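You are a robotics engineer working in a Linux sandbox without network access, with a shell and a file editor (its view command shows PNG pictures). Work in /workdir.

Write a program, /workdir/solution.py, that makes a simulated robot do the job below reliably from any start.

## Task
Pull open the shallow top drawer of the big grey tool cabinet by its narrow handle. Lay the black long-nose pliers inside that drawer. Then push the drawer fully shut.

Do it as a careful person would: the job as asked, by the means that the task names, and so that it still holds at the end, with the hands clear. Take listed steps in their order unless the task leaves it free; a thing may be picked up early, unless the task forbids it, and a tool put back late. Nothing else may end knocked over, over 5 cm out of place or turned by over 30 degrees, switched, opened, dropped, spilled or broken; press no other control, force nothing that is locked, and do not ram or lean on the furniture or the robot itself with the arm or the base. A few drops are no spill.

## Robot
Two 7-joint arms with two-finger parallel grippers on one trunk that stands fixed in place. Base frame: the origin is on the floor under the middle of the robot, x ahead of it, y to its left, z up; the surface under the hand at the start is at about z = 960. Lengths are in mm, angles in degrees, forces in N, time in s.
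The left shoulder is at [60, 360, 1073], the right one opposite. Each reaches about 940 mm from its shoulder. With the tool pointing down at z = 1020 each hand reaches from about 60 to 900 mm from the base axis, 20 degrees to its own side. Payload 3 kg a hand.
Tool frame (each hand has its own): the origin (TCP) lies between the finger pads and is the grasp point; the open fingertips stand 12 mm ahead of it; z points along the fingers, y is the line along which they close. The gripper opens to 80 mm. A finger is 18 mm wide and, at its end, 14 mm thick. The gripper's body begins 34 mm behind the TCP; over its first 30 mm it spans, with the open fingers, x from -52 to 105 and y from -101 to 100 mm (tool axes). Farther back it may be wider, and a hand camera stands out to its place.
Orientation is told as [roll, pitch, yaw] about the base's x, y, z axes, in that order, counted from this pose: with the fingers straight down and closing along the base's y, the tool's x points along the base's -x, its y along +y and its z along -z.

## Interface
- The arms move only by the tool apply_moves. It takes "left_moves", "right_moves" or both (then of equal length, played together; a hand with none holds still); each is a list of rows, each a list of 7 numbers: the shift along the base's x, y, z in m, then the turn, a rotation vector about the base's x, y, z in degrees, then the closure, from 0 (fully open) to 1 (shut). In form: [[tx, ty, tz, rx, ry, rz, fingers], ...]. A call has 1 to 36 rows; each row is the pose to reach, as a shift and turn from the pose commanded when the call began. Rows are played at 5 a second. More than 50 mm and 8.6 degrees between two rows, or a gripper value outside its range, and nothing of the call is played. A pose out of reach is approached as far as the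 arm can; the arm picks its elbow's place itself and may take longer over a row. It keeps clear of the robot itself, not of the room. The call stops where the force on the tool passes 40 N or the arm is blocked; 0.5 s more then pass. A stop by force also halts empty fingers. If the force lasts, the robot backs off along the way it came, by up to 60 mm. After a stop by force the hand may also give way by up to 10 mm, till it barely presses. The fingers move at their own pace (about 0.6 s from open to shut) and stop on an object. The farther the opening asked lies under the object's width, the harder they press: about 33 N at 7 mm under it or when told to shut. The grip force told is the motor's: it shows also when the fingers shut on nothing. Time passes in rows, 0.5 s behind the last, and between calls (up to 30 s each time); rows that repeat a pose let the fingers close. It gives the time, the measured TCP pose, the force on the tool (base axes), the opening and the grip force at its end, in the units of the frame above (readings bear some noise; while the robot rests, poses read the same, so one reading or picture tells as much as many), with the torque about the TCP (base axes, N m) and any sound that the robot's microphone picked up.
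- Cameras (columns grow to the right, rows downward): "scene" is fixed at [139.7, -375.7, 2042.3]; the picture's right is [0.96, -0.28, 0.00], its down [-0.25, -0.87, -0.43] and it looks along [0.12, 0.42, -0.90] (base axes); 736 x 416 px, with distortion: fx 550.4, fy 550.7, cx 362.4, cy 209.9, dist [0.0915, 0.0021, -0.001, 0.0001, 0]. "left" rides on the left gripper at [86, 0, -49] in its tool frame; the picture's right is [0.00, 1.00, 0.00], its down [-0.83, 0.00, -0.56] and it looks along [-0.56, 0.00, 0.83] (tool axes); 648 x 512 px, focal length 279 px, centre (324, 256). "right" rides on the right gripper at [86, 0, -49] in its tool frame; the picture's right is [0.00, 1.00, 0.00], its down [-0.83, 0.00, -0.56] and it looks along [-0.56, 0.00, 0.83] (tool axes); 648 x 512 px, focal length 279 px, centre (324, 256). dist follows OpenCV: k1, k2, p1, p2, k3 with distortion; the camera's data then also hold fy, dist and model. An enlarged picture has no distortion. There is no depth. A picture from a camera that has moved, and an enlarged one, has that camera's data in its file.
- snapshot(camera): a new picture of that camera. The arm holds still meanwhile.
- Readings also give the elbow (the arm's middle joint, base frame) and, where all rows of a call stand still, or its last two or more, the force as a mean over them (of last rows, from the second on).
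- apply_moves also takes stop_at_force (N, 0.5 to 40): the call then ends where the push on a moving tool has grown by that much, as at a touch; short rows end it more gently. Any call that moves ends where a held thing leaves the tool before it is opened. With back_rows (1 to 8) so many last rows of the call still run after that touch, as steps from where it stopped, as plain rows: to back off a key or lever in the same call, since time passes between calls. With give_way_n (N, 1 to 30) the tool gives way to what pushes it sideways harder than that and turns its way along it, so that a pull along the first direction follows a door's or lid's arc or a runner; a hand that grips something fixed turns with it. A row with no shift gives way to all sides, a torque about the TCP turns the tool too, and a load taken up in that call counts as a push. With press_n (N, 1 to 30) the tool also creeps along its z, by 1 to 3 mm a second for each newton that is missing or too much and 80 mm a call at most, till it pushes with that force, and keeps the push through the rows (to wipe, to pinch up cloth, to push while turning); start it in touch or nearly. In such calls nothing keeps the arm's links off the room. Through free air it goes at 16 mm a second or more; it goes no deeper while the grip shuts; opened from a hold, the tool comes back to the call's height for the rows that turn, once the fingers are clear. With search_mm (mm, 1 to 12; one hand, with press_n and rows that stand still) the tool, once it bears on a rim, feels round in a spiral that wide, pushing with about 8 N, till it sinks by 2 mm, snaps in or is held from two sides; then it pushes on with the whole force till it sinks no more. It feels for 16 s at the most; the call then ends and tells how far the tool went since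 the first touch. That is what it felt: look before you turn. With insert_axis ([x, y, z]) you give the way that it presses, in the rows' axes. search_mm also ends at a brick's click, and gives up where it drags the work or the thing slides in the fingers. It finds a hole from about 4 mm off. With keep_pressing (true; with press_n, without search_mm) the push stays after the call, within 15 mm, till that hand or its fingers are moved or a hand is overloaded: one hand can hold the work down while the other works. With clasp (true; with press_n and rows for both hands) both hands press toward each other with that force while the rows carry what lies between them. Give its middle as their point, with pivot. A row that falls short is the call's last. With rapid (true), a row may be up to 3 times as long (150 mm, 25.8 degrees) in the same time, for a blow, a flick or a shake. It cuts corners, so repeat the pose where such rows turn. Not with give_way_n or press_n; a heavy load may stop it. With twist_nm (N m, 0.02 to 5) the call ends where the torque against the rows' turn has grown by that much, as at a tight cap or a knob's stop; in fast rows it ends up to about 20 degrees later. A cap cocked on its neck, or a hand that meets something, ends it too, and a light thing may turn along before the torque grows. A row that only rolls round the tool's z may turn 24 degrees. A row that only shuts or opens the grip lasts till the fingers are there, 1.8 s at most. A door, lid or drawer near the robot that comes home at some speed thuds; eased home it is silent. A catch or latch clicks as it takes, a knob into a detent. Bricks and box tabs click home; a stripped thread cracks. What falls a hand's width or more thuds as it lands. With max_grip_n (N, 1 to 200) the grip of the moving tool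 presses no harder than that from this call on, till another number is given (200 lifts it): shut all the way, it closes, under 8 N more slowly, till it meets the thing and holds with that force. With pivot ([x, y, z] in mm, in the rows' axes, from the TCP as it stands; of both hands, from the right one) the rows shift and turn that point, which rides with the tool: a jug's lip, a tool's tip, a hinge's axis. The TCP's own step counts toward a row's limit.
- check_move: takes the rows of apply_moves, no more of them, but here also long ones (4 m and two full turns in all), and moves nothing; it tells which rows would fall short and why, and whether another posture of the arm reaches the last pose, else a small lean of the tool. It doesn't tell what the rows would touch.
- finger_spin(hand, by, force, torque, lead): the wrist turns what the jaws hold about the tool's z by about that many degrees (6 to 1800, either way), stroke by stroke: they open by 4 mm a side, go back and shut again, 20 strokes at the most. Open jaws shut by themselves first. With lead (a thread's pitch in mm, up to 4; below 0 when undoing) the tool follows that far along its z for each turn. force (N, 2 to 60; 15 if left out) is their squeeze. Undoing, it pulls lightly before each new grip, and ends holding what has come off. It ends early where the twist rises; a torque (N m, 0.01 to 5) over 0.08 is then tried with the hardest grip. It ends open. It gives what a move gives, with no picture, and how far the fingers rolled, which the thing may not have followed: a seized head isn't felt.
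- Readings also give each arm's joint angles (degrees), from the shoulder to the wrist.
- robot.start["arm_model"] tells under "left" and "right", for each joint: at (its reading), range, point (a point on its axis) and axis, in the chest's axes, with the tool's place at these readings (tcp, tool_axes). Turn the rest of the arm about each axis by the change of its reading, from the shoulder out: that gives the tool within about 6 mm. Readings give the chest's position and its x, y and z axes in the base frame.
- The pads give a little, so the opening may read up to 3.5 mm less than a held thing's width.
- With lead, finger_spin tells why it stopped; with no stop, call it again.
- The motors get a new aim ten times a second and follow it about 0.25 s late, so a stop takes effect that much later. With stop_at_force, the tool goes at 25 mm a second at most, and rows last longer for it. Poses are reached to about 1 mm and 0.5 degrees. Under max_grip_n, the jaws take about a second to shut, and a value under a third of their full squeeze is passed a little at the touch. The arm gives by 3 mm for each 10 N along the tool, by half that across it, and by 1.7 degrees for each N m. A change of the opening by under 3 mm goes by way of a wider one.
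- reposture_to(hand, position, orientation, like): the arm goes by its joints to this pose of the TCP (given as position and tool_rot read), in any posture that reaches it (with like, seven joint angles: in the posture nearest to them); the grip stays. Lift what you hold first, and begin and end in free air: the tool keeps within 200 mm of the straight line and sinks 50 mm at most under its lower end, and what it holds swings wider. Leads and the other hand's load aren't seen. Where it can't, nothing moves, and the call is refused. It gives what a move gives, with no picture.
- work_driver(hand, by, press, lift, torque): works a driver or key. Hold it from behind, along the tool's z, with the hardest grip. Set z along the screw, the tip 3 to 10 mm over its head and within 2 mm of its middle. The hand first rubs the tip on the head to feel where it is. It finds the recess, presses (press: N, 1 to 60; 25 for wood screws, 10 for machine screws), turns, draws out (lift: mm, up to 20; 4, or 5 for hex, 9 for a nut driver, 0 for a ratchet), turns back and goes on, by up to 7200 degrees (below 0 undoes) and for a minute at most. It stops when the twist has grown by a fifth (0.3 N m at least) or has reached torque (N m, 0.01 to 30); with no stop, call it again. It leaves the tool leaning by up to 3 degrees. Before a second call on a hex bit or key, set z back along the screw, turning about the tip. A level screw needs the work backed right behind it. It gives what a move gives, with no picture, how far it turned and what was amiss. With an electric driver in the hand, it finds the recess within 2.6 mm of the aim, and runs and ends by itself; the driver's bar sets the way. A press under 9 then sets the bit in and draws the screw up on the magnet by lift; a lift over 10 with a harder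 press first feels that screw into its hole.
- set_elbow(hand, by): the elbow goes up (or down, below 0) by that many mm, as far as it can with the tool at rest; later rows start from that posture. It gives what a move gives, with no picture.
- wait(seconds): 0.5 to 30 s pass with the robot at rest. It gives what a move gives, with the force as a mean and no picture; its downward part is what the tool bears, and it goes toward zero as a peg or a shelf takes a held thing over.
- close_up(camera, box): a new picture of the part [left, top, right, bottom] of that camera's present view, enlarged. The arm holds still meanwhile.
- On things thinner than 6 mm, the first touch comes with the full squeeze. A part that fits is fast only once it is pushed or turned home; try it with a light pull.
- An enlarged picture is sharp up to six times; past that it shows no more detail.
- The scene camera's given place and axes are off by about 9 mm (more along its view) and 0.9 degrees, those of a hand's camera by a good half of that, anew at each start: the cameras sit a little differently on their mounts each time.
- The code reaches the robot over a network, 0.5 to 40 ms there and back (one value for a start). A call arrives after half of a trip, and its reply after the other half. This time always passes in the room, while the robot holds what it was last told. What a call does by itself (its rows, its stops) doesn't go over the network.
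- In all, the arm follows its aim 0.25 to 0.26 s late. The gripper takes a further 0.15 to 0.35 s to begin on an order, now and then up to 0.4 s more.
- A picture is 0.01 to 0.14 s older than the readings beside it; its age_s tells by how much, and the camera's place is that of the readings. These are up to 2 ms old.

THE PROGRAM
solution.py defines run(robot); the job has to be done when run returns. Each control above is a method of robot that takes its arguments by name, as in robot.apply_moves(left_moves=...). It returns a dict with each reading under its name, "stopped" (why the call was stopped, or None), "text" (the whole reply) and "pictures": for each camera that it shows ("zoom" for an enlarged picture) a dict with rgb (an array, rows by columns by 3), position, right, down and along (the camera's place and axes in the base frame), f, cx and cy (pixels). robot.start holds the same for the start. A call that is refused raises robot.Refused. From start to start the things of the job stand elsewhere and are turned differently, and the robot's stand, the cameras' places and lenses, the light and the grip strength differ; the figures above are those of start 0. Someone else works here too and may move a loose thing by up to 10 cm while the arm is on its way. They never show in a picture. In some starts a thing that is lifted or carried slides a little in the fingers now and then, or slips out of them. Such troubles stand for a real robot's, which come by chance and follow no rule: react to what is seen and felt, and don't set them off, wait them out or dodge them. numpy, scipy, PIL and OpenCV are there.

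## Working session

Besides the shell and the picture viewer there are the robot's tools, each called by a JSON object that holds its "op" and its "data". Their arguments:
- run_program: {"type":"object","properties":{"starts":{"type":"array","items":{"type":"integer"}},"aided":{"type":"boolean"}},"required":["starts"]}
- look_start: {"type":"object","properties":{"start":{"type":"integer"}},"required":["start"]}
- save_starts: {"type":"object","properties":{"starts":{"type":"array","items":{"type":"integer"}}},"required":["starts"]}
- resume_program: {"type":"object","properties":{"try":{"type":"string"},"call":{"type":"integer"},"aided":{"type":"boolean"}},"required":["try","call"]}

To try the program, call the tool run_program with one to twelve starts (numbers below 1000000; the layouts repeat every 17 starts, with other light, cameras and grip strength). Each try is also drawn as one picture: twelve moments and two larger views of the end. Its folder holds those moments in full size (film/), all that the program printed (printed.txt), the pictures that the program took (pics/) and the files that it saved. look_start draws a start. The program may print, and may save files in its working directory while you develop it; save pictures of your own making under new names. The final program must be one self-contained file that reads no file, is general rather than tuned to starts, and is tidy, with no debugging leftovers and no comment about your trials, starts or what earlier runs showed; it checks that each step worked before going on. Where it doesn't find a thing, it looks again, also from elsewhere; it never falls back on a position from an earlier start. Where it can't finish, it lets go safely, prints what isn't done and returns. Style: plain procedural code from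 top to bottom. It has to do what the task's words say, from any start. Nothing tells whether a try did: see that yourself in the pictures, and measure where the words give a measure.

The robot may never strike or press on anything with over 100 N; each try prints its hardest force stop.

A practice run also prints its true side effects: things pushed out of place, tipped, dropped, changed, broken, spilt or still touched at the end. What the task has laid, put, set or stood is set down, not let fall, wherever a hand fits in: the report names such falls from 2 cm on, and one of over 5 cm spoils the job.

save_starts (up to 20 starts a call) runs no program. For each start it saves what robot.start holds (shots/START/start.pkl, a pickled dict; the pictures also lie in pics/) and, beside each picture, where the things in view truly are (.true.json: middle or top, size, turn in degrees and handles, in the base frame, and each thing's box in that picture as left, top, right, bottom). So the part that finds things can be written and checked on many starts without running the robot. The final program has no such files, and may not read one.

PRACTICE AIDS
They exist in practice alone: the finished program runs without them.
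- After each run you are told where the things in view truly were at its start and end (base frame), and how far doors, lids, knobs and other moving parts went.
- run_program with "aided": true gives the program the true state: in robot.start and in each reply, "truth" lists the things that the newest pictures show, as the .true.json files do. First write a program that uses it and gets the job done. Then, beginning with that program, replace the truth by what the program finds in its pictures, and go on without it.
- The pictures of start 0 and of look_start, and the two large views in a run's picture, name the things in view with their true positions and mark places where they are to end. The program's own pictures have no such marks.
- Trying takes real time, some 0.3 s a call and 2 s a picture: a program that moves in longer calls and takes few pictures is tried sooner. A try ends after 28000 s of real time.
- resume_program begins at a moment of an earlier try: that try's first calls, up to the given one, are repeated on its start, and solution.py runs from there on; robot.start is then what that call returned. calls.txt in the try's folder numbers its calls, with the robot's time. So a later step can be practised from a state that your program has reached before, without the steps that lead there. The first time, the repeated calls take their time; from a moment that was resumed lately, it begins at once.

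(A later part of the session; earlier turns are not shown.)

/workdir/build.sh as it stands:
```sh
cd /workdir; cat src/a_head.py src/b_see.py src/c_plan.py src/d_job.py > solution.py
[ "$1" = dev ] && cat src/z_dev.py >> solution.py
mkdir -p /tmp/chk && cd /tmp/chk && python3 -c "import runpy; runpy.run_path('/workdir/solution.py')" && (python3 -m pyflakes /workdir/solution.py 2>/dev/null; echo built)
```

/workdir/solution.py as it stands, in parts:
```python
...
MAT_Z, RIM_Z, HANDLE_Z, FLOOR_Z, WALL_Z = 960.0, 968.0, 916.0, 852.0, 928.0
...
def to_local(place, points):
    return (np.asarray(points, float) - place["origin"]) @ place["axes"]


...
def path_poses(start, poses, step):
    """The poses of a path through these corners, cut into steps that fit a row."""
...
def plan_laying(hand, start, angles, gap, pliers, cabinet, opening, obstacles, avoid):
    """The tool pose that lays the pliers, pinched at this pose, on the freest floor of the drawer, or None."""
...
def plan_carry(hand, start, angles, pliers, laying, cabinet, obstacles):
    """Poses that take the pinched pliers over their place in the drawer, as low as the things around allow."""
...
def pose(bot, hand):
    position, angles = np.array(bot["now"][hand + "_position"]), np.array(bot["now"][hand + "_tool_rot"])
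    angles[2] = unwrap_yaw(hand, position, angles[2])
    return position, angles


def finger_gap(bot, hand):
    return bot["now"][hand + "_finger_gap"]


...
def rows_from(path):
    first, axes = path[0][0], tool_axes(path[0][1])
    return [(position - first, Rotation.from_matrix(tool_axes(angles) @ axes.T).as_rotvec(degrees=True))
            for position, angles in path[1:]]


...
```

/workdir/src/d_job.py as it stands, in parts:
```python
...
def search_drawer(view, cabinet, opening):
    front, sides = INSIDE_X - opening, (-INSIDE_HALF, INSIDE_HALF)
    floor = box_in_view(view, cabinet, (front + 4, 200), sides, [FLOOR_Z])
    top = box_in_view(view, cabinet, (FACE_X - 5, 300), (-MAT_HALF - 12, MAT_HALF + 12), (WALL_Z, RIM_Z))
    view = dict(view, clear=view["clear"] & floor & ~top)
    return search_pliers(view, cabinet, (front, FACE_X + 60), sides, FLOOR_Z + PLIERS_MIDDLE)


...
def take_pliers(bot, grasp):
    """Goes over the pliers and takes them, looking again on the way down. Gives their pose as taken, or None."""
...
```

{"op": "run_program", "data": {"starts": [5,109,119,120,121,122,123,124,126,134], "aided": true}}

```text
start 5: the program ran to its end; ended at 152 s after 78 calls; force stops 0; side effects: none; picture: runs/024_start5/film.png
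truly, at the start (base frame, mm): top tool cabinet drawer middle [701.0, -180.0, 872.0], slid to 0.0 (shut 0.0, open 375.0); long-nose pliers middle [706.0, 113.0, 966.0], turned 174.0 degrees; pliers handle middle [713.0, 90.0, 966.0], turned to -0.0 degrees (shut 0.0, open 30.0); hand brush middle [660.0, -88.0, 999.0], turned -90.0 degrees; dustpan middle [860.0, -138.0, 992.0], turned -90.0 degrees; second tool cabinet drawer middle [701.0, -180.0, 779.0], slid to 0.0 (shut 0.0, open 375.0)
truly, at the end (base frame, mm): top tool cabinet drawer middle [701.0, -180.0, 872.0], slid to -0.0 (shut 0.0, open 375.0); long-nose pliers middle [731.0, -90.0, 858.0], turned -178.0 degrees; hand brush middle [660.0, -88.0, 999.0], turned -90.0 degrees
truly, parts that move: top tool cabinet drawer slides from 0 (shut) to 375 (open) mm: 0 at the start, 0 to 287.9 on the way, -0 at the end; pliers handle turns from 0 (shut) to 30 (open) degrees: -0 at the start, -0 to 1 on the way, 0.9 at the end; second tool cabinet drawer slides from 0 (shut) to 375 (open) mm: 0 at the start, 0 to 0 on the way, 0 at the end; third tool cabinet drawer slides from 0 (shut) to 375 (open) mm: 0 at the start, 0 to 0 on the way, 0 at the end; fourth tool cabinet drawer slides from 0 (shut) to 375 (open) mm: 0 at the start, 0 to 0 on the way, 0 at the end; light switch rocker turns from -7 (shut) to 7 (open) degrees: 7 at the start, 7 to 7 on the way, 7 at the end; top right small parts cabinet drawer slides from 0 (shut) to 117 (open) mm: 0 at the start, 0 to 0 on the way, 0 at the end; middle right small parts cabinet drawer slides from 0 (shut) to 117 (open) mm: 0 at the start, 0 to 0 on the way, 0 at the end
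Done: the pliers lie in the top drawer and it is shut.

start 109: the program ran to its end; ended at 168 s after 77 calls; force stops 0; side effects: none; picture: runs/024_start109/film.png
truly, at the start (base frame, mm): top tool cabinet drawer middle [701.0, -180.0, 872.0], slid to 0.0 (shut 0.0, open 375.0); long-nose pliers middle [804.0, 106.0, 966.0], turned 14.0 degrees; hand brush middle [660.0, -80.0, 999.0], turned -90.0 degrees; pliers handle middle [789.0, 125.0, 966.0], turned to -0.0 degrees (shut 0.0, open 30.0); dustpan middle [860.0, -130.0, 992.0], turned -90.0 degrees
truly, at the end (base frame, mm): top tool cabinet drawer middle [701.0, -180.0, 872.0], slid to -0.0 (shut 0.0, open 375.0); long-nose pliers middle [734.0, -83.0, 858.0], turned 179.0 degrees; hand brush middle [660.0, -80.0, 999.0], turned -90.0 degrees
truly, parts that move: top tool cabinet drawer slides from 0 (shut) to 375 (open) mm: 0 at the start, 0 to 289.1 on the way, -0 at the end; pliers handle turns from 0 (shut) to 30 (open) degrees: -0 at the start, -0 to 0.7 on the way, 0.1 at the end; second tool cabinet drawer slides from 0 (shut) to 375 (open) mm: 0 at the start, 0 to 0 on the way, 0 at the end; third tool cabinet drawer slides from 0 (shut) to 375 (open) mm: 0 at the start, 0 to 0 on the way, 0 at the end; fourth tool cabinet drawer slides from 0 (shut) to 375 (open) mm: 0 at the start, 0 to 0 on the way, 0 at the end; light switch rocker turns from -7 (shut) to 7 (open) degrees: 7 at the start, 7 to 7 on the way, 7 at the end; top right small parts cabinet drawer slides from 0 (shut) to 117 (open) mm: 0 at the start, 0 to 0 on the way, 0 at the end; middle right small parts cabinet drawer slides from 0 (shut) to 117 (open) mm: 0 at the start, 0 to 0 on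 the way, 0 at the end
Done: the pliers lie in the top drawer and it is shut.

start 119: the program ran to its end; ended at 148 s after 72 calls; force stops 0; side effects: none; picture: runs/024_start119/film.png
truly, at the start (base frame, mm): top tool cabinet drawer middle [601.0, -130.0, 872.0], slid to 0.0 (shut 0.0, open 375.0); long-nose pliers middle [592.0, 161.0, 966.0], turned -180.0 degrees; hand brush middle [560.0, -68.0, 999.0], turned -90.0 degrees; dustpan middle [760.0, -118.0, 992.0], turned -90.0 degrees; pliers handle middle [601.0, 139.0, 966.0], turned to -0.0 degrees (shut 0.0, open 30.0); second tool cabinet drawer middle [601.0, -130.0, 779.0], slid to 0.0 (shut 0.0, open 375.0)
truly, at the end (base frame, mm): top tool cabinet drawer middle [601.0, -130.0, 872.0], slid to -0.0 (shut 0.0, open 375.0); long-nose pliers middle [612.0, -32.0, 858.0], turned 180.0 degrees; hand brush middle [560.0, -68.0, 999.0], turned -90.0 degrees
truly, parts that move: top tool cabinet drawer slides from 0 (shut) to 375 (open) mm: 0 at the start, 0 to 254.3 on the way, -0 at the end; pliers handle turns from 0 (shut) to 30 (open) degrees: -0 at the start, -0 to -0 on the way, -0 at the end; second tool cabinet drawer slides from 0 (shut) to 375 (open) mm: 0 at the start, 0 to 0 on the way, 0 at the end; third tool cabinet drawer slides from 0 (shut) to 375 (open) mm: 0 at the start, 0 to 0 on the way, 0 at the end; fourth tool cabinet drawer slides from 0 (shut) to 375 (open) mm: 0 at the start, 0 to 0 on the way, 0 at the end; top right small parts cabinet drawer slides from 0 (shut) to 117 (open) mm: 0 at the start, 0 to 0 on the way, 0 at the end; middle right small parts cabinet drawer slides from 0 (shut) to 117 (open) mm: 0 at the start, 0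 to 0 on the way, 0 at the end; parts scale tare button slides from 0 (shut) to 2 (open) mm: -0 at the start, -0 to -0 on the way, -0 at the end
Done: the pliers lie in the top drawer and it is shut.

start 120: the program ran to its end; ended at 114 s after 53 calls; force stops 0; side effects: none; picture: runs/024_start120/film.png
truly, at the start (base frame, mm): top tool cabinet drawer middle [601.0, -130.0, 872.0], slid to 0.0 (shut 0.0, open 375.0); long-nose pliers middle [734.0, 67.0, 966.0], turned 157.0 degrees; hand brush middle [560.0, -224.0, 999.0], turned -90.0 degrees; dustpan middle [760.0, -274.0, 992.0], turned -90.0 degrees; pliers handle middle [734.0, 43.0, 966.0], turned to -0.0 degrees (shut 0.0, open 30.0); pinion gear middle [806.0, 387.0, 912.0], turned 83.0 degrees; pinion gear middle [803.0, 412.0, 912.0], turned -9.0 degrees; pinion gear middle [833.0, 383.0, 912.0], turned -37.0 degrees; pinion gear middle [808.0, 443.0, 912.0], turned 115.0 degrees; pinion gear middle [837.0, 413.0, 912.0], turned -113.0 degrees; top right small parts cabinet drawer middle [850.0, 413.0, 925.0], slid to 0.0 (shut 0.0, open 117.0); pinion gear middle [838.0, 445.0, 912.0], turned 85.0 degrees; bearing bush middle [804.0, 495.0, 910.0], turned -62.0 degrees; bearing bush middle [806.0, 530.0, 910.0], turned -134.0 degrees; parts scale tare button middle [474.0, 395.0, 759.0], slid to -0.0 (shut 0.0, open 2.0); middle right small parts cabinet drawer middle [850.0, 413.0, 847.0], slid to 0.0 (shut 0.0, open 117.0)
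truly, at the end (base frame, mm): top tool cabinet drawer middle [601.0, -130.0, 872.0], slid to -0.0 (shut 0.0, open 375.0); long-nose pliers middle [604.0, -43.0, 858.0], turned -180.0 degrees; hand brush middle [560.0, -224.0, 999.0], turned -90.0 degrees
truly, parts that move: top tool cabinet drawer slides from 0 (shut) to 375 (open) mm: 0 at the start, 0 to 253.3 on the way, -0 at the end; pliers handle turns from 0 (shut) to 30 (open) degrees: -0 at the start, -0 to -0 on the way, 0 at the end; top right small parts cabinet drawer slides from 0 (shut) to 117 (open) mm: 0 at the start, 0 to 0 on the way, 0 at the end; parts scale tare button slides from 0 (shut) to 2 (open) mm: -0 at the start, -0 to -0 on the way, -0 at the end; middle right small parts cabinet drawer slides from 0 (shut) to 117 (open) mm: 0 at the start, 0 to 0 on the way, 0 at the end; second tool cabinet drawer slides from 0 (shut) to 375 (open) mm: 0 at the start, 0 to 0 on the way, 0 at the end; third tool cabinet drawer slides from 0 (shut) to 375 (open) mm: 0 at the start, 0 to 0 on the way, 0 at the end; fourth tool cabinet drawer slides from 0 (shut) to 375 (open) mm: 0 at the start, 0 to 0 on the way, 0 at the end
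Done: the pliers lie in the top drawer and it is shut.

start 121: the program ran to its end; ended at 167 s after 79 calls; force stops 0; side effects: none; picture: runs/024_start121/film.png
truly, at the start (base frame, mm): top tool cabinet drawer middle [751.0, -480.0, 872.0], slid to 0.0 (shut 0.0, open 375.0); long-nose pliers middle [916.0, -246.0, 966.0], turned 170.0 degrees
truly, at the end (base frame, mm): top tool cabinet drawer middle [751.0, -480.0, 872.0], slid to -0.0 (shut 0.0, open 375.0); long-nose pliers middle [780.0, -379.0, 858.0], turned 180.0 degrees
truly, parts that move: top tool cabinet drawer slides from 0 (shut) to 375 (open) mm: 0 at the start, 0 to 289.1 on the way, -0 at the end; parts scale tare button slides from 0 (shut) to 2 (open) mm: -0 at the start, -0 to -0 on the way, -0 at the end; second tool cabinet drawer slides from 0 (shut) to 375 (open) mm: 0 at the start, 0 to 0 on the way, 0 at the end; pliers handle turns from 0 (shut) to 30 (open) degrees: -0 at the start, -0 to -0 on the way, -0 at the end; third tool cabinet drawer slides from 0 (shut) to 375 (open) mm: 0 at the start, 0 to 0 on the way, 0 at the end; fourth tool cabinet drawer slides from 0 (shut) to 375 (open) mm: 0 at the start, 0 to 0 on the way, 0 at the end; top right small parts cabinet drawer slides from 0 (shut) to 117 (open) mm: 0 at the start, 0 to 0 on the way, 0 at the end; light switch rocker turns from -7 (shut) to 7 (open) degrees: 7 at the start, 7 to 7 on the way, 7 at the end
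Done: the pliers lie in the top drawer and it is shut.

start 122: the program ran to its end; ended at 163 s after 83 calls; force stops 0; side effects: none; picture: runs/024_start122/film.png
truly, at the start (base frame, mm): top tool cabinet drawer middle [701.0, -130.0, 872.0], slid to 0.0 (shut 0.0, open 375.0); long-nose pliers middle [820.0, 167.0, 966.0], turned 9.0 degrees; hand brush middle [660.0, -65.0, 999.0], turned -90.0 degrees; pliers handle middle [808.0, 188.0, 966.0], turned to 0.3 degrees (shut 0.0, open 30.0)
truly, at the end (base frame, mm): top tool cabinet drawer middle [701.0, -130.0, 872.0], slid to -0.0 (shut 0.0, open 375.0); long-nose pliers middle [734.0, -29.0, 858.0], turned -179.0 degrees; hand brush middle [660.0, -65.0, 999.0], turned -90.0 degrees
truly, parts that move: top tool cabinet drawer slides from 0 (shut) to 375 (open) mm: 0 at the start, 0 to 288.7 on the way, -0 at the end; pliers handle turns from 0 (shut) to 30 (open) degrees: 0.3 at the start, 0.3 to 4.2 on the way, 4.1 at the end; second tool cabinet drawer slides from 0 (shut) to 375 (open) mm: 0 at the start, 0 to 0 on the way, 0 at the end; third tool cabinet drawer slides from 0 (shut) to 375 (open) mm: 0 at the start, 0 to 0 on the way, 0 at the end; fourth tool cabinet drawer slides from 0 (shut) to 375 (open) mm: 0 at the start, 0 to 0 on the way, 0 at the end; top right small parts cabinet drawer slides from 0 (shut) to 117 (open) mm: 0 at the start, 0 to 0 on the way, 0 at the end; middle right small parts cabinet drawer slides from 0 (shut) to 117 (open) mm: 0 at the start, 0 to 0 on the way, 0 at the end; parts scale tare button slides from 0 (shut) to 2 (open) mm: -0 at the start, -0 to -0 on the way, -0 at the end
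Done: the pliers lie in the top drawer and it is shut.

start 123: the program ran to its end; ended at 156 s after 77 calls; force stops 0; side effects: none; picture: runs/024_start123/film.png
truly, at the start (base frame, mm): top tool cabinet drawer middle [751.0, -80.0, 872.0], slid to 0.0 (shut 0.0, open 375.0); long-nose pliers middle [950.0, 165.0, 966.0], turned -169.0 degrees; hand brush middle [710.0, -173.0, 999.0], turned -90.0 degrees; dustpan middle [910.0, -223.0, 992.0], turned -90.0 degrees
truly, at the end (base frame, mm): top tool cabinet drawer middle [751.0, -80.0, 872.0], slid to -0.0 (shut 0.0, open 375.0); long-nose pliers middle [785.0, 9.0, 858.0], turned 180.0 degrees; hand brush middle [710.0, -173.0, 999.0], turned -90.0 degrees
truly, parts that move: top tool cabinet drawer slides from 0 (shut) to 375 (open) mm: 0 at the start, 0 to 287.7 on the way, -0 at the end; second tool cabinet drawer slides from 0 (shut) to 375 (open) mm: 0 at the start, 0 to 0 on the way, 0 at the end; third tool cabinet drawer slides from 0 (shut) to 375 (open) mm: 0 at the start, 0 to 0 on the way, 0 at the end; fourth tool cabinet drawer slides from 0 (shut) to 375 (open) mm: 0 at the start, 0 to 0 on the way, 0 at the end; pliers handle turns from 0 (shut) to 30 (open) degrees: -0 at the start, -0 to -0 on the way, -0 at the end; light switch rocker turns from -7 (shut) to 7 (open) degrees: 7 at the start, 7 to 7 on the way, 7 at the end; top right small parts cabinet drawer slides from 0 (shut) to 117 (open) mm: 0 at the start, 0 to 0 on the way, 0 at the end; middle right small parts cabinet drawer slides from 0 (shut) to 117 (open) mm: 0 at the start, 0 to 0 on the way, 0 at the end
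Done: the pliers lie in the top drawer and it is shut.

start 124: the program ran to its end; ended at 153 s after 78 calls; force stops 0; side effects: none; picture: runs/024_start124/film.png
truly, at the start (base frame, mm): top tool cabinet drawer middle [701.0, -180.0, 872.0], slid to 0.0 (shut 0.0, open 375.0); long-nose pliers middle [706.0, 113.0, 966.0], turned 174.0 degrees; pliers handle middle [713.0, 90.0, 966.0], turned to -0.0 degrees (shut 0.0, open 30.0); hand brush middle [660.0, -88.0, 999.0], turned -90.0 degrees
truly, at the end (base frame, mm): top tool cabinet drawer middle [701.0, -180.0, 872.0], slid to -0.0 (shut 0.0, open 375.0); long-nose pliers middle [733.0, -88.0, 858.0], turned -179.0 degrees; hand brush middle [660.0, -88.0, 999.0], turned -90.0 degrees
truly, parts that move: top tool cabinet drawer slides from 0 (shut) to 375 (open) mm: 0 at the start, 0 to 288.2 on the way, -0 at the end; pliers handle turns from 0 (shut) to 30 (open) degrees: -0 at the start, -0 to 0.8 on the way, 0 at the end; second tool cabinet drawer slides from 0 (shut) to 375 (open) mm: 0 at the start, 0 to 0 on the way, 0 at the end; third tool cabinet drawer slides from 0 (shut) to 375 (open) mm: 0 at the start, 0 to 0 on the way, 0 at the end; fourth tool cabinet drawer slides from 0 (shut) to 375 (open) mm: 0 at the start, 0 to 0 on the way, 0 at the end; light switch rocker turns from -7 (shut) to 7 (open) degrees: 7 at the start, 7 to 7 on the way, 7 at the end; top right small parts cabinet drawer slides from 0 (shut) to 117 (open) mm: 0 at the start, 0 to 0 on the way, 0 at the end; middle right small parts cabinet drawer slides from 0 (shut) to 117 (open) mm: 0 at the start, 0 to 0 on the way, 0 at the end
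Done: the pliers lie in the top drawer and it is shut.

start 126: the program ran to its end; ended at 168 s after 80 calls; force stops 0; side effects: none; picture: runs/024_start126/film.png
truly, at the start (base frame, mm): top tool cabinet drawer middle [701.0, -180.0, 872.0], slid to 0.0 (shut 0.0, open 375.0); long-nose pliers middle [804.0, 106.0, 966.0], turned 14.0 degrees; hand brush middle [660.0, -80.0, 999.0], turned -90.0 degrees; pliers handle middle [789.0, 125.0, 966.0], turned to -0.0 degrees (shut 0.0, open 30.0); dustpan middle [860.0, -130.0, 992.0], turned -90.0 degrees; pinion gear middle [906.0, 337.0, 912.0], turned 83.0 degrees; pinion gear middle [903.0, 362.0, 912.0], turned -9.0 degrees; pinion gear middle [908.0, 393.0, 912.0], turned 115.0 degrees; parts scale tare button middle [574.0, 345.0, 759.0], slid to -0.0 (shut 0.0, open 2.0); pinion gear middle [933.0, 333.0, 912.0], turned -37.0 degrees
truly, at the end (base frame, mm): top tool cabinet drawer middle [701.0, -180.0, 872.0], slid to -0.0 (shut 0.0, open 375.0); long-nose pliers middle [715.0, -79.0, 858.0], turned -178.0 degrees; hand brush middle [660.0, -80.0, 999.0], turned -90.0 degrees
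truly, parts that move: top tool cabinet drawer slides from 0 (shut) to 375 (open) mm: 0 at the start, 0 to 287.6 on the way, -0 at the end; pliers handle turns from 0 (shut) to 30 (open) degrees: -0 at the start, -0 to 1.5 on the way, 1.5 at the end; parts scale tare button slides from 0 (shut) to 2 (open) mm: -0 at the start, -0 to -0 on the way, -0 at the end; second tool cabinet drawer slides from 0 (shut) to 375 (open) mm: 0 at the start, 0 to 0 on the way, 0 at the end; third tool cabinet drawer slides from 0 (shut) to 375 (open) mm: 0 at the start, 0 to 0 on the way, 0 at the end; fourth tool cabinet drawer slides from 0 (shut) to 375 (open) mm: 0 at the start, 0 to 0 on the way, 0 at the end; top right small parts cabinet drawer slides from 0 (shut) to 117 (open) mm: 0 at the start, 0 to 0 on the way, 0 at the end; middle right small parts cabinet drawer slides from 0 (shut) to 117 (open) mm: 0 at the start, 0 to 0 on the way, 0 at the end
Done: the pliers lie in the top drawer and it is shut.

start 134: the program ran to its end; ended at 116 s after 54 calls; force stops 0; side effects: none; picture: runs/024_start134/film.png
truly, at the start (base frame, mm): top tool cabinet drawer middle [651.0, -130.0, 872.0], slid to 0.0 (shut 0.0, open 375.0); long-nose pliers middle [689.0, 154.0, 966.0], turned -4.0 degrees; hand brush middle [610.0, -63.0, 999.0], turned -90.0 degrees; pliers handle middle [681.0, 177.0, 966.0], turned to -0.0 degrees (shut 0.0, open 30.0); dustpan middle [810.0, -113.0, 992.0], turned -90.0 degrees; pinion gear middle [856.0, 387.0, 912.0], turned 83.0 degrees; second tool cabinet drawer middle [651.0, -130.0, 779.0], slid to 0.0 (shut 0.0, open 375.0); pinion gear middle [853.0, 412.0, 912.0], turned -9.0 degrees; top right small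 parts cabinet drawer middle [900.0, 413.0, 925.0], slid to 0.0 (shut 0.0, open 117.0)
truly, at the end (base frame, mm): top tool cabinet drawer middle [651.0, -130.0, 872.0], slid to -0.0 (shut 0.0, open 375.0); long-nose pliers middle [686.0, -53.0, 858.0], turned -1.0 degrees; hand brush middle [610.0, -63.0, 999.0], turned -90.0 degrees
truly, parts that move: top tool cabinet drawer slides from 0 (shut) to 375 (open) mm: 0 at the start, 0 to 288 on the way, -0 at the end; pliers handle turns from 0 (shut) to 30 (open) degrees: -0 at the start, -0 to -0 on the way, -0 at the end; second tool cabinet drawer slides from 0 (shut) to 375 (open) mm: 0 at the start, 0 to 0 on the way, 0 at the end; top right small parts cabinet drawer slides from 0 (shut) to 117 (open) mm: 0 at the start, 0 to 0 on the way, 0 at the end; third tool cabinet drawer slides from 0 (shut) to 375 (open) mm: 0 at the start, 0 to 0 on the way, 0 at the end; fourth tool cabinet drawer slides from 0 (shut) to 375 (open) mm: 0 at the start, 0 to 0 on the way, 0 at the end; middle right small parts cabinet drawer slides from 0 (shut) to 117 (open) mm: 0 at the start, 0 to 0 on the way, 0 at the end; parts scale tare button slides from 0 (shut) to 2 (open) mm: -0 at the start, -0 to -0 on the way, -0 at the end
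Done: the pliers lie in the top drawer and it is shut.
```

```bash
cd /workdir && cat > st.sh <<'EOF'
#!/bin/bash
# st.sh prefix: one line per try
for d in runs/$1_*; do
  echo "$(basename $d): $(grep -h -e '^\*plan_drag' -e '^\*lifting_grasps -> \[{' -e '^\*take_pliers -> None' -e 'lay_in_drawer' -e '^\*find_pliers' -e '^\*search_drawer' $d/log.txt | sed -E -e 's/^\*find_pliers -> \[\{origin:\[ *([-0-9]+)[.0-9]* +([-0-9]+)[.0-9]* +([0-9]+)[^]]*\], yaw:([-0-9]+).*score:([.0-9]+).*/(\1,\2,\3,\4 \5)/' -e 's/^\*plan_drag -> None/NOPLAN/' -e 's/^\*plan_drag -> \{cost:([.0-9]+), hand:(.).*spot:\[([-0-9]+).*stance:\[([-0-9]+), ([-0-9]+).*/D\2\3r\4p\5/' -e 's/^\*lifting_grasps -> \[\{cost:[.0-9]+, hand:(.)[a-z]*, spot:\[([-0-9]+).*/L\1\2/' -e 's/.*take_pliers.*/x/' -e 's/.*lay_in_drawer -> True/laid/' -e 's/.*lay_in_drawer -> False/SLIP/' -e 's/^\*search_drawer.*score:([.0-9]+).*/\1/' | tr '\n' ' ')"
done
EOF
chmod +x st.sh; ./st.sh 024; grep -c truth runs/024_*/log.txt | tr '\n' ' '
```

```text
024_start109: (842,121,966,13 0.85) Dl-88r12p0 (827,107,966,14 0.86) Ll-56 laid 0.63 
024_start119: (553,151,966,-179 0.82) Dl-88r0p0 x (622,102,966,148 0.85) Ll-41 laid 0.62 
024_start120: (695,73,966,156 0.82) Ll-41 laid 0.61 
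024_start121: (875,-249,966,168 0.79) Dr6r0p-18 (771,-248,966,168 0.83) Lr-41 laid 0.73 
024_start122: (856,180,966,8 0.85) Dl-88r0p0 (827,161,966,5 0.84) Ll-56 laid 0.58 
024_start123: (921,146,966,-168 0.76) Dl6r0p42 (751,163,966,-169 0.87) Ll-41 laid 0.67 
024_start124: (670,108,966,173 0.85) Dl-110r0p-10 (669,94,966,173 0.85) Ll-56 laid 0.67 
024_start126: (836,123,966,13 0.85) Dl-88r0p0 (837,104,966,11 0.82) Ll-56 laid 0.58 
024_start134: (724,156,966,-4 0.87) Ll-56 laid 0.66 
024_start5: (668,106,966,173 0.85) Dl-110r0p-10 (666,90,966,174 0.85) Ll-56 laid 0.70 
runs/024_start109/log.txt:14 runs/024_start119/log.txt:14 runs/024_start120/log.txt:8 runs/024_start121/log.txt:15 runs/024_start122/log.txt:17 runs/024_start123/log.txt:15 runs/024_start124/log.txt:15 runs/024_start126/log.txt:15 runs/024_start134/log.txt:8 runs/024_start5/log.txt:15 
```

```bash
cd /workdir && cat > exp_drop.py <<'EOF'

_lay = lay_in_drawer
_dropped = []
def lay_in_drawer(bot, hand, pliers, cabinet, opening, obstacles):
    if _dropped or pliers["origin"][2] < WALL_Z:
        return _lay(bot, hand, pliers, cabinet, opening, obstacles)
    _dropped.append(1)
    start, angles = pose(bot, hand)
    rng = np.random.default_rng(int(abs(bot["robot"].start["left_position"][0]) * 10))
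    laying = plan_laying(hand, start, angles, finger_gap(bot, hand) + 14, pliers, cabinet, opening, obstacles, [])
    way = plan_carry(hand, start, angles, pliers, laying, cabinet, obstacles)
    path = path_poses(pose(bot, hand), [way[0], *way, way[-1]], 32.0)
    xs = np.array([to_local(cabinet, p[0])[0] for p in path])
    k = int(np.argmax(xs < rng.uniform(*TRIALS))) or len(path) - 1
    rows = [[*(s / 1000), *t, 1.0 if i < k - 3 else 0.0] for i, (s, t) in enumerate(rows_from(path[:k + 3]))]
    bot["now"] = bot["robot"].apply_moves(**{hand + "_moves": [list(map(float, r)) for r in rows]})
    bot["closure"][hand] = 0.0
    print(f"*lay_in_drawer -> False at x {xs[k]:.0f}", file=_log, flush=True)
    return False
EOF
./build.sh dev && echo "TRIALS = (-110, 90)" >> solution.py && cat exp_drop.py >> solution.py && python3 -c "import solution" && rm -f log.txt
```

```text
built
```

{"op": "run_program", "data": {"starts": [1,6,8,9,10,11,12,13,14,15,16,18], "aided": true}}

```text
start 1: the program ran to its end; ended at 246 s after 105 calls; force stops 0; side effects: pliers black was dropped, not set down; long-nose pliers was let fall 12 cm into its place; picture: runs/025_start1/film.png
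truly, at the start (base frame, mm): top tool cabinet drawer middle [601.0, -130.0, 872.0], slid to 0.0 (shut 0.0, open 375.0); long-nose pliers middle [734.0, 67.0, 966.0], turned 157.0 degrees; hand brush middle [560.0, -224.0, 999.0], turned -90.0 degrees; dustpan middle [760.0, -274.0, 992.0], turned -90.0 degrees; pliers handle middle [734.0, 43.0, 966.0], turned to -0.0 degrees (shut 0.0, open 30.0); second tool cabinet drawer middle [601.0, -130.0, 779.0], slid to 0.0 (shut 0.0, open 375.0)
truly, at the end (base frame, mm): top tool cabinet drawer middle [601.0, -130.0, 872.0], slid to -0.0 (shut 0.0, open 375.0); long-nose pliers middle [609.0, -30.0, 858.0], turned 180.0 degrees; hand brush middle [560.0, -224.0, 999.0], turned -90.0 degrees
truly, parts that move: top tool cabinet drawer slides from 0 (shut) to 375 (open) mm: 0 at the start, 0 to 253.6 on the way, -0 at the end; pliers handle turns from 0 (shut) to 30 (open) degrees: -0 at the start, -0 to 0.8 on the way, 0.8 at the end; second tool cabinet drawer slides from 0 (shut) to 375 (open) mm: 0 at the start, 0 to 0 on the way, 0 at the end; third tool cabinet drawer slides from 0 (shut) to 375 (open) mm: 0 at the start, 0 to 0 on the way, 0 at the end; fourth tool cabinet drawer slides from 0 (shut) to 375 (open) mm: 0 at the start, 0 to 0 on the way, 0 at the end; top right small parts cabinet drawer slides from 0 (shut) to 117 (open) mm: 0 at the start, 0 to 0 on the way, 0 at the end; middle right small parts cabinet drawer slides from 0 (shut) to 117 (open) mm: 0 at the start, 0 to 0 on the way, 0 at the end; bottom right small parts cabinet drawer slides from 0 (shut) to 117 (open) mm: 0 at the start, 0 to 0 on the way, 0 at the end
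The pliers slipped out of the fingers; looking for them.
Done: the pliers lie in the top drawer and it is shut.

start 6: the program ran to its end; ended at 220 s after 113 calls; force stops 0; side effects: none; picture: runs/025_start6/film.png
truly, at the start (base frame, mm): top tool cabinet drawer middle [751.0, -180.0, 872.0], slid to 0.0 (shut 0.0, open 375.0); long-nose pliers middle [744.0, -6.0, 966.0], turned -173.0 degrees; hand brush middle [710.0, -244.0, 999.0], turned -90.0 degrees; pliers handle middle [756.0, -27.0, 966.0], turned to -0.0 degrees (shut 0.0, open 30.0); parts scale tare button middle [624.0, 345.0, 759.0], slid to -0.0 (shut 0.0, open 2.0); dustpan middle [910.0, -294.0, 992.0], turned -90.0 degrees
truly, at the end (base frame, mm): top tool cabinet drawer middle [751.0, -180.0, 872.0], slid to -0.0 (shut 0.0, open 375.0); long-nose pliers middle [812.0, -83.0, 858.0], turned 179.0 degrees; hand brush middle [710.0, -244.0, 999.0], turned -90.0 degrees
truly, parts that move: top tool cabinet drawer slides from 0 (shut) to 375 (open) mm: 0 at the start, 0 to 288.7 on the way, -0 at the end; pliers handle turns from 0 (shut) to 30 (open) degrees: -0 at the start, -0 to -0 on the way, -0 at the end; parts scale tare button slides from 0 (shut) to 2 (open) mm: -0 at the start, -0 to -0 on the way, -0 at the end; second tool cabinet drawer slides from 0 (shut) to 375 (open) mm: 0 at the start, 0 to 0 on the way, 0 at the end; third tool cabinet drawer slides from 0 (shut) to 375 (open) mm: 0 at the start, 0 to 0 on the way, 0 at the end; fourth tool cabinet drawer slides from 0 (shut) to 375 (open) mm: 0 at the start, 0 to 0 on the way, 0 at the end
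The pliers slipped out of the fingers; looking for them.
The pliers slipped out of the fingers; looking for them.
The pliers slipped out of the fingers; looking for them.
Done: the pliers lie in the top drawer and it is shut.

start 8: the program ran to its end; ended at 135 s after 70 calls; force stops 0; side effects: pliers black was dropped, not set down; long-nose pliers was let fall 11 cm into its place; picture: runs/025_start8/film.png
truly, at the start (base frame, mm): top tool cabinet drawer middle [601.0, -130.0, 872.0], slid to 0.0 (shut 0.0, open 375.0); long-nose pliers middle [703.0, 104.0, 966.0], turned 147.0 degrees; hand brush middle [560.0, -164.0, 999.0], turned -90.0 degrees; dustpan middle [760.0, -214.0, 992.0], turned -90.0 degrees; pliers handle middle [698.0, 80.0, 966.0], turned to -0.0 degrees (shut 0.0, open 30.0); second tool cabinet drawer middle [601.0, -130.0, 779.0], slid to 0.0 (shut 0.0, open 375.0)
truly, at the end (base frame, mm): top tool cabinet drawer middle [601.0, -130.0, 872.0], slid to -0.0 (shut 0.0, open 375.0); long-nose pliers middle [605.0, -44.0, 858.0], turned 179.0 degrees; hand brush middle [560.0, -164.0, 999.0], turned -90.0 degrees
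truly, parts that move: top tool cabinet drawer slides from 0 (shut) to 375 (open) mm: 0 at the start, 0 to 253.1 on the way, -0 at the end; pliers handle turns from 0 (shut) to 30 (open) degrees: -0 at the start, -0 to -0 on the way, -0 at the end; second tool cabinet drawer slides from 0 (shut) to 375 (open) mm: 0 at the start, 0 to 0 on the way, 0 at the end; third tool cabinet drawer slides from 0 (shut) to 375 (open) mm: 0 at the start, 0 to 0 on the way, 0 at the end; fourth tool cabinet drawer slides from 0 (shut) to 375 (open) mm: 0 at the start, 0 to 0 on the way, 0 at the end; top right small parts cabinet drawer slides from 0 (shut) to 117 (open) mm: 0 at the start, 0 to 0 on the way, 0 at the end; middle right small parts cabinet drawer slides from 0 (shut) to 117 (open) mm: 0 at the start, 0 to 0 on the way, 0 at the end; bottom right small parts cabinet drawer slides from 0 (shut) to 117 (open) mm: 0 at the start, 0 to 0 on the way, 0 at the end
The pliers slipped out of the fingers; looking for them.
Done: the pliers lie in the top drawer and it is shut.

start 9: the program ran to its end; ended at 221 s after 109 calls; force stops 0; side effects: none; picture: runs/025_start9/film.png
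truly, at the start (base frame, mm): top tool cabinet drawer middle [751.0, -130.0, 872.0], slid to 0.0 (shut 0.0, open 375.0); long-nose pliers middle [788.0, 111.0, 966.0], turned -147.0 degrees; hand brush middle [710.0, -140.0, 999.0], turned -90.0 degrees; pliers handle middle [807.0, 98.0, 966.0], turned to -0.0 degrees (shut 0.0, open 30.0)
truly, at the end (base frame, mm): top tool cabinet drawer middle [751.0, -130.0, 872.0], slid to -0.0 (shut 0.0, open 375.0); long-nose pliers middle [783.0, -60.0, 858.0], turned -180.0 degrees; hand brush middle [710.0, -140.0, 999.0], turned -90.0 degrees
truly, parts that move: top tool cabinet drawer slides from 0 (shut) to 375 (open) mm: 0 at the start, 0 to 288.4 on the way, -0 at the end; pliers handle turns from 0 (shut) to 30 (open) degrees: -0 at the start, -0 to 1 on the way, 0.8 at the end; second tool cabinet drawer slides from 0 (shut) to 375 (open) mm: 0 at the start, 0 to 0 on the way, 0 at the end; third tool cabinet drawer slides from 0 (shut) to 375 (open) mm: 0 at the start, 0 to 0 on the way, 0 at the end; fourth tool cabinet drawer slides from 0 (shut) to 375 (open) mm: 0 at the start, 0 to 0 on the way, 0 at the end; top right small parts cabinet drawer slides from 0 (shut) to 117 (open) mm: 0 at the start, 0 to 0 on the way, 0 at the end; middle right small parts cabinet drawer slides from 0 (shut) to 117 (open) mm: 0 at the start, 0 to 0 on the way, 0 at the end; parts scale tare button slides from 0 (shut) to 2 (open) mm: -0 at the start, -0 to -0 on the way, -0 at the end
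The pliers slipped out of the fingers; looking for them.
Done: the pliers lie in the top drawer and it is shut.

start 10: the program ran to its end; ended at 158 s after 85 calls; force stops 0; side effects: none; picture: runs/025_start10/film.png
truly, at the start (base frame, mm): top tool cabinet drawer middle [701.0, -180.0, 872.0], slid to 0.0 (shut 0.0, open 375.0); long-nose pliers middle [771.0, 74.0, 966.0], turned 35.0 degrees; hand brush middle [660.0, -227.0, 999.0], turned -90.0 degrees; pliers handle middle [751.0, 87.0, 966.0], turned to -0.0 degrees (shut 0.0, open 30.0); dustpan middle [860.0, -277.0, 992.0], turned -90.0 degrees
truly, at the end (base frame, mm): top tool cabinet drawer middle [701.0, -180.0, 872.0], slid to -0.0 (shut 0.0, open 375.0); long-nose pliers middle [728.0, -110.0, 858.0], turned -1.0 degrees; hand brush middle [660.0, -227.0, 999.0], turned -90.0 degrees
truly, parts that move: top tool cabinet drawer slides from 0 (shut) to 375 (open) mm: 0 at the start, 0 to 288.3 on the way, -0 at the end; pliers handle turns from 0 (shut) to 30 (open) degrees: -0 at the start, -0 to 4.2 on the way, 1.1 at the end; second tool cabinet drawer slides from 0 (shut) to 375 (open) mm: 0 at the start, 0 to 0 on the way, 0 at the end; third tool cabinet drawer slides from 0 (shut) to 375 (open) mm: 0 at the start, 0 to 0 on the way, 0 at the end; fourth tool cabinet drawer slides from 0 (shut) to 375 (open) mm: 0 at the start, 0 to 0 on the way, 0 at the end; top right small parts cabinet drawer slides from 0 (shut) to 117 (open) mm: 0 at the start, 0 to 0 on the way, 0 at the end; middle right small parts cabinet drawer slides from 0 (shut) to 117 (open) mm: 0 at the start, 0 to 0 on the way, 0 at the end; parts scale tare button slides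 from 0 (shut) to 2 (open) mm: -0 at the start, -0 to -0 on the way, -0 at the end
The pliers slipped out of the fingers; looking for them.
Done: the pliers lie in the top drawer and it is shut.

start 11: the program ran to its end; ended at 190 s after 87 calls; force stops 0; side effects: none; picture: runs/025_start11/film.png
truly, at the start (base frame, mm): top tool cabinet drawer middle [701.0, -130.0, 872.0], slid to 0.0 (shut 0.0, open 375.0); long-nose pliers middle [681.0, 59.0, 966.0], turned 74.0 degrees; hand brush middle [660.0, -212.0, 999.0], turned -90.0 degrees; pliers handle middle [658.0, 57.0, 966.0], turned to -0.0 degrees (shut 0.0, open 30.0); dustpan middle [860.0, -262.0, 992.0], turned -90.0 degrees
truly, at the end (base frame, mm): top tool cabinet drawer middle [701.0, -130.0, 872.0], slid to -0.0 (shut 0.0, open 375.0); long-nose pliers middle [735.0, -21.0, 858.0], turned 175.0 degrees; hand brush middle [660.0, -212.0, 999.0], turned -90.0 degrees
truly, parts that move: top tool cabinet drawer slides from 0 (shut) to 375 (open) mm: 0 at the start, 0 to 288 on the way, -0 at the end; pliers handle turns from 0 (shut) to 30 (open) degrees: -0 at the start, -0 to 0.7 on the way, -0 at the end; second tool cabinet drawer slides from 0 (shut) to 375 (open) mm: 0 at the start, 0 to 0 on the way, 0 at the end; third tool cabinet drawer slides from 0 (shut) to 375 (open) mm: 0 at the start, 0 to 0 on the way, 0 at the end; fourth tool cabinet drawer slides from 0 (shut) to 375 (open) mm: 0 at the start, 0 to 0 on the way, 0 at the end; top right small parts cabinet drawer slides from 0 (shut) to 117 (open) mm: 0 at the start, 0 to 0 on the way, 0 at the end; parts scale tare button slides from 0 (shut) to 2 (open) mm: -0 at the start, -0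 to -0 on the way, -0 at the end
The pliers slipped out of the fingers; looking for them.
Done: the pliers lie in the top drawer and it is shut.

start 12: the program ran to its end; ended at 146 s after 72 calls; force stops 0; side effects: none; picture: runs/025_start12/film.png
truly, at the start (base frame, mm): top tool cabinet drawer middle [701.0, -130.0, 872.0], slid to 0.0 (shut 0.0, open 375.0); long-nose pliers middle [821.0, 121.0, 966.0], turned -4.0 degrees; hand brush middle [660.0, -129.0, 999.0], turned -90.0 degrees; pliers handle middle [813.0, 144.0, 966.0], turned to -0.0 degrees (shut 0.0, open 30.0); dustpan middle [860.0, -179.0, 992.0], turned -90.0 degrees; second tool cabinet drawer middle [701.0, -130.0, 779.0], slid to 0.0 (shut 0.0, open 375.0)
truly, at the end (base frame, mm): top tool cabinet drawer middle [701.0, -130.0, 872.0], slid to -0.0 (shut 0.0, open 375.0); long-nose pliers middle [728.0, -26.0, 858.0], turned -178.0 degrees; hand brush middle [660.0, -129.0, 999.0], turned -90.0 degrees
truly, parts that move: top tool cabinet drawer slides from 0 (shut) to 375 (open) mm: 0 at the start, 0 to 288.7 on the way, -0 at the end; pliers handle turns from 0 (shut) to 30 (open) degrees: -0 at the start, -0 to 0.4 on the way, -0 at the end; second tool cabinet drawer slides from 0 (shut) to 375 (open) mm: 0 at the start, 0 to 0 on the way, 0 at the end; third tool cabinet drawer slides from 0 (shut) to 375 (open) mm: 0 at the start, 0 to 0 on the way, 0 at the end; fourth tool cabinet drawer slides from 0 (shut) to 375 (open) mm: 0 at the start, 0 to 0 on the way, 0 at the end; top right small parts cabinet drawer slides from 0 (shut) to 117 (open) mm: 0 at the start, 0 to 0 on the way, 0 at the end; middle right small parts cabinet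 drawer slides from 0 (shut) to 117 (open) mm: 0 at the start, 0 to 0 on the way, 0 at the end; bottom right small parts cabinet drawer slides from 0 (shut) to 117 (open) mm: 0 at the start, 0 to 0 on the way, 0 at the end
The pliers slipped out of the fingers; looking for them.
Done: the pliers lie in the top drawer and it is shut.

start 13: the program ran to its end; ended at 149 s after 54 calls; force stops 0; side effects: pliers black was dropped, not set down; long-nose pliers was let fall 9 cm into its place; picture: runs/025_start13/film.png
truly, at the start (base frame, mm): top tool cabinet drawer middle [701.0, -130.0, 872.0], slid to 0.0 (shut 0.0, open 375.0); long-nose pliers middle [767.0, 110.0, 966.0], turned 63.0 degrees; hand brush middle [660.0, -202.0, 999.0], turned -90.0 degrees; pliers handle middle [743.0, 112.0, 966.0], turned to -0.0 degrees (shut 0.0, open 30.0)
truly, at the end (base frame, mm): top tool cabinet drawer middle [701.0, -130.0, 872.0], slid to -0.0 (shut 0.0, open 375.0); hand brush middle [660.0, -202.0, 999.0], turned -90.0 degrees
truly, parts that move: top tool cabinet drawer slides from 0 (shut) to 375 (open) mm: 0 at the start, 0 to 288.1 on the way, -0 at the end; pliers handle turns from 0 (shut) to 30 (open) degrees: -0 at the start, -0 to 0.2 on the way, -0 at the end; second tool cabinet drawer slides from 0 (shut) to 375 (open) mm: 0 at the start, 0 to 0 on the way, 0 at the end; third tool cabinet drawer slides from 0 (shut) to 375 (open) mm: 0 at the start, 0 to 0 on the way, 0 at the end; fourth tool cabinet drawer slides from 0 (shut) to 375 (open) mm: 0 at the start, 0 to 0 on the way, 0 at the end; top right small parts cabinet drawer slides from 0 (shut) to 117 (open) mm: 0 at the start, 0 to 0 on the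 way, 0 at the end; middle right small parts cabinet drawer slides from 0 (shut) to 117 (open) mm: 0 at the start, 0 to 0 on the way, 0 at the end; parts scale tare button slides from 0 (shut) to 2 (open) mm: -0 at the start, -0 to -0 on the way, -0 at the end
The pliers slipped out of the fingers; looking for them.
The pliers lie in the drawer as they slipped in; the hand could not lay them anew.
Done: the pliers lie in the top drawer and it is shut.

start 14: the program ran to its end; ended at 141 s after 70 calls; force stops 0; side effects: pliers black was dropped, not set down; long-nose pliers was let fall 12 cm into its place; picture: runs/025_start14/film.png
truly, at the start (base frame, mm): top tool cabinet drawer middle [751.0, -180.0, 872.0], slid to 0.0 (shut 0.0, open 375.0); long-nose pliers middle [716.0, 75.0, 966.0], turned -178.0 degrees; pliers handle middle [725.0, 53.0, 966.0], turned to -0.0 degrees (shut 0.0, open 30.0); hand brush middle [710.0, -190.0, 999.0], turned -90.0 degrees
truly, at the end (base frame, mm): top tool cabinet drawer middle [751.0, -180.0, 872.0], slid to -0.0 (shut 0.0, open 375.0); long-nose pliers middle [781.0, -92.0, 858.0], turned 178.0 degrees; hand brush middle [710.0, -190.0, 999.0], turned -90.0 degrees
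truly, parts that move: top tool cabinet drawer slides from 0 (shut) to 375 (open) mm: 0 at the start, 0 to 289 on the way, -0 at the end; pliers handle turns from 0 (shut) to 30 (open) degrees: -0 at the start, -0 to 0.6 on the way, -0 at the end; second tool cabinet drawer slides from 0 (shut) to 375 (open) mm: 0 at the start, 0 to 0 on the way, 0 at the end; third tool cabinet drawer slides from 0 (shut) to 375 (open) mm: 0 at the start, 0 to 0 on the way, 0 at the end; fourth tool cabinet drawer slides from 0 (shut) to 375 (open) mm: 0 at the start, 0 to 0 on the way, 0 at the end; top right small parts cabinet drawer slides from 0 (shut) to 117 (open) mm: 0 at the start, 0 to 0 on the way, 0 at the end; parts scale tare button slides from 0 (shut) to 2 (open) mm: -0 at the start, -0 to -0 on the way, -0 at the end; middle right small parts cabinet drawer slides from 0 (shut) to 117 (open) mm: 0 at the start, 0 to 0 on the way, 0 at the end
The pliers slipped out of the fingers; looking for them.
Done: the pliers lie in the top drawer and it is shut.

start 15: the program ran to its end; ended at 281 s after 149 calls; force stops 0; side effects: none; picture: runs/025_start15/film.png
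truly, at the start (base frame, mm): top tool cabinet drawer middle [651.0, -130.0, 872.0], slid to 0.0 (shut 0.0, open 375.0); long-nose pliers middle [689.0, 154.0, 966.0], turned -4.0 degrees; hand brush middle [610.0, -63.0, 999.0], turned -90.0 degrees; pliers handle middle [681.0, 177.0, 966.0], turned to -0.0 degrees (shut 0.0, open 30.0); dustpan middle [810.0, -113.0, 992.0], turned -90.0 degrees; second tool cabinet drawer middle [651.0, -130.0, 779.0], slid to 0.0 (shut 0.0, open 375.0)
truly, at the end (base frame, mm): top tool cabinet drawer middle [651.0, -130.0, 872.0], slid to -0.0 (shut 0.0, open 375.0); long-nose pliers middle [683.0, -18.0, 858.0], turned -164.0 degrees; hand brush middle [610.0, -63.0, 999.0], turned -90.0 degrees
truly, parts that move: top tool cabinet drawer slides from 0 (shut) to 375 (open) mm: 0 at the start, 0 to 288.2 on the way, -0 at the end; pliers handle turns from 0 (shut) to 30 (open) degrees: -0 at the start, -0 to 30 on the way, 29.9 at the end; second tool cabinet drawer slides from 0 (shut) to 375 (open) mm: 0 at the start, 0 to 0 on the way, 0 at the end; third tool cabinet drawer slides from 0 (shut) to 375 (open) mm: 0 at the start, 0 to 0 on the way, 0 at the end; fourth tool cabinet drawer slides from 0 (shut) to 375 (open) mm: 0 at the start, 0 to 0 on the way, 0 at the end; top right small parts cabinet drawer slides from 0 (shut) to 117 (open) mm: 0 at the start, 0 to 0 on the way, 0 at the end; middle right small parts cabinet drawer slides from 0 (shut) to 117 (open) mm: 0 at the start, 0 to 0 on the way, 0 at the end; parts scale tare button slides from 0 (shut) to 2 (open) mm: -0 at the start, -0 to -0 on the way, -0 at the end
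The pliers slipped out of the fingers; looking for them.
The pliers slipped out of the fingers; looking for them.
Done: the pliers lie in the top drawer and it is shut.

start 16: the program ran to its end; ended at 146 s after 54 calls; force stops 0; side effects: pliers black was dropped, not set down; long-nose pliers was let fall 11 cm into its place; picture: runs/025_start16/film.png
truly, at the start (base frame, mm): top tool cabinet drawer middle [751.0, -130.0, 872.0], slid to 0.0 (shut 0.0, open 375.0); long-nose pliers middle [732.0, 104.0, 966.0], turned 22.0 degrees; hand brush middle [710.0, -139.0, 999.0], turned -90.0 degrees; pliers handle middle [716.0, 121.0, 966.0], turned to -0.0 degrees (shut 0.0, open 30.0); dustpan middle [910.0, -189.0, 992.0], turned -90.0 degrees; second tool cabinet drawer middle [751.0, -130.0, 779.0], slid to 0.0 (shut 0.0, open 375.0)
truly, at the end (base frame, mm): top tool cabinet drawer middle [751.0, -130.0, 872.0], slid to -0.0 (shut 0.0, open 375.0); long-nose pliers middle [880.0, 110.0, 858.0], turned -29.0 degrees; hand brush middle [710.0, -139.0, 999.0], turned -90.0 degrees
truly, parts that move: top tool cabinet drawer slides from 0 (shut) to 375 (open) mm: 0 at the start, 0 to 288.1 on the way, -0 at the end; pliers handle turns from 0 (shut) to 30 (open) degrees: -0 at the start, -0 to -0 on the way, 0 at the end; second tool cabinet drawer slides from 0 (shut) to 375 (open) mm: 0 at the start, 0 to 0 on the way, 0 at the end; third tool cabinet drawer slides from 0 (shut) to 375 (open) mm: 0 at the start, 0 to 0 on the way, 0 at the end; fourth tool cabinet drawer slides from 0 (shut) to 375 (open) mm: 0 at the start, 0 to 0 on the way, 0 at the end; top right small parts cabinet drawer slides from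 0 (shut) to 117 (open) mm: 0 at the start, 0 to 0 on the way, 0 at the end; parts scale tare button slides from 0 (shut) to 2 (open) mm: -0 at the start, -0 to -0 on the way, -0 at the end; middle right small parts cabinet drawer slides from 0 (shut) to 117 (open) mm: 0 at the start, 0 to 0 on the way, 0 at the end
The pliers slipped out of the fingers; looking for them.
The pliers lie in the drawer as they slipped in; the hand could not lay them anew.
Done: the pliers lie in the top drawer and it is shut.

start 18: the program ran to its end; ended at 139 s after 70 calls; force stops 0; side effects: none; picture: runs/025_start18/film.png
truly, at the start (base frame, mm): top tool cabinet drawer middle [601.0, -130.0, 872.0], slid to 0.0 (shut 0.0, open 375.0); long-nose pliers middle [734.0, 67.0, 966.0], turned 157.0 degrees; hand brush middle [560.0, -224.0, 999.0], turned -90.0 degrees; pliers handle middle [734.0, 43.0, 966.0], turned to -0.0 degrees (shut 0.0, open 30.0); dustpan middle [760.0, -274.0, 992.0], turned -90.0 degrees; pinion gear middle [806.0, 387.0, 912.0], turned 83.0 degrees; pinion gear middle [803.0, 412.0, 912.0], turned -9.0 degrees; top right small parts cabinet drawer middle [850.0, 413.0, 925.0], slid to 0.0 (shut 0.0, open 117.0); pinion gear middle [808.0, 443.0, 912.0], turned 115.0 degrees; pinion gear middle [837.0, 413.0, 912.0], turned -113.0 degrees; pinion gear middle [838.0, 445.0, 912.0], turned 85.0 degrees; bearing bush middle [804.0, 494.0, 910.0], turned -62.0 degrees
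truly, at the end (base frame, mm): top tool cabinet drawer middle [601.0, -130.0, 872.0], slid to -0.0 (shut 0.0, open 375.0); long-nose pliers middle [602.0, -37.0, 858.0], turned -180.0 degrees; hand brush middle [560.0, -224.0, 999.0], turned -90.0 degrees
truly, parts that move: top tool cabinet drawer slides from 0 (shut) to 375 (open) mm: 0 at the start, 0 to 252.6 on the way, -0 at the end; pliers handle turns from 0 (shut) to 30 (open) degrees: -0 at the start, -0 to -0 on the way, 0 at the end; top right small parts cabinet drawer slides from 0 (shut) to 117 (open) mm: 0 at the start, 0 to 0 on the way, 0 at the end; second tool cabinet drawer slides from 0 (shut) to 375 (open) mm: 0 at the start, 0 to 0 on the way, 0 at the end; third tool cabinet drawer slides from 0 (shut) to 375 (open) mm: 0 at the start, 0 to 0 on the way, 0 at the end; fourth tool cabinet drawer slides from 0 (shut) to 375 (open) mm: 0 at the start, 0 to 0 on the way, 0 at the end; middle right small parts cabinet drawer slides from 0 (shut) to 117 (open) mm: 0 at the start, 0 to 0 on the way, 0 at the end
The pliers slipped out of the fingers; looking for them.
Done: the pliers lie in the top drawer and it is shut.
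```

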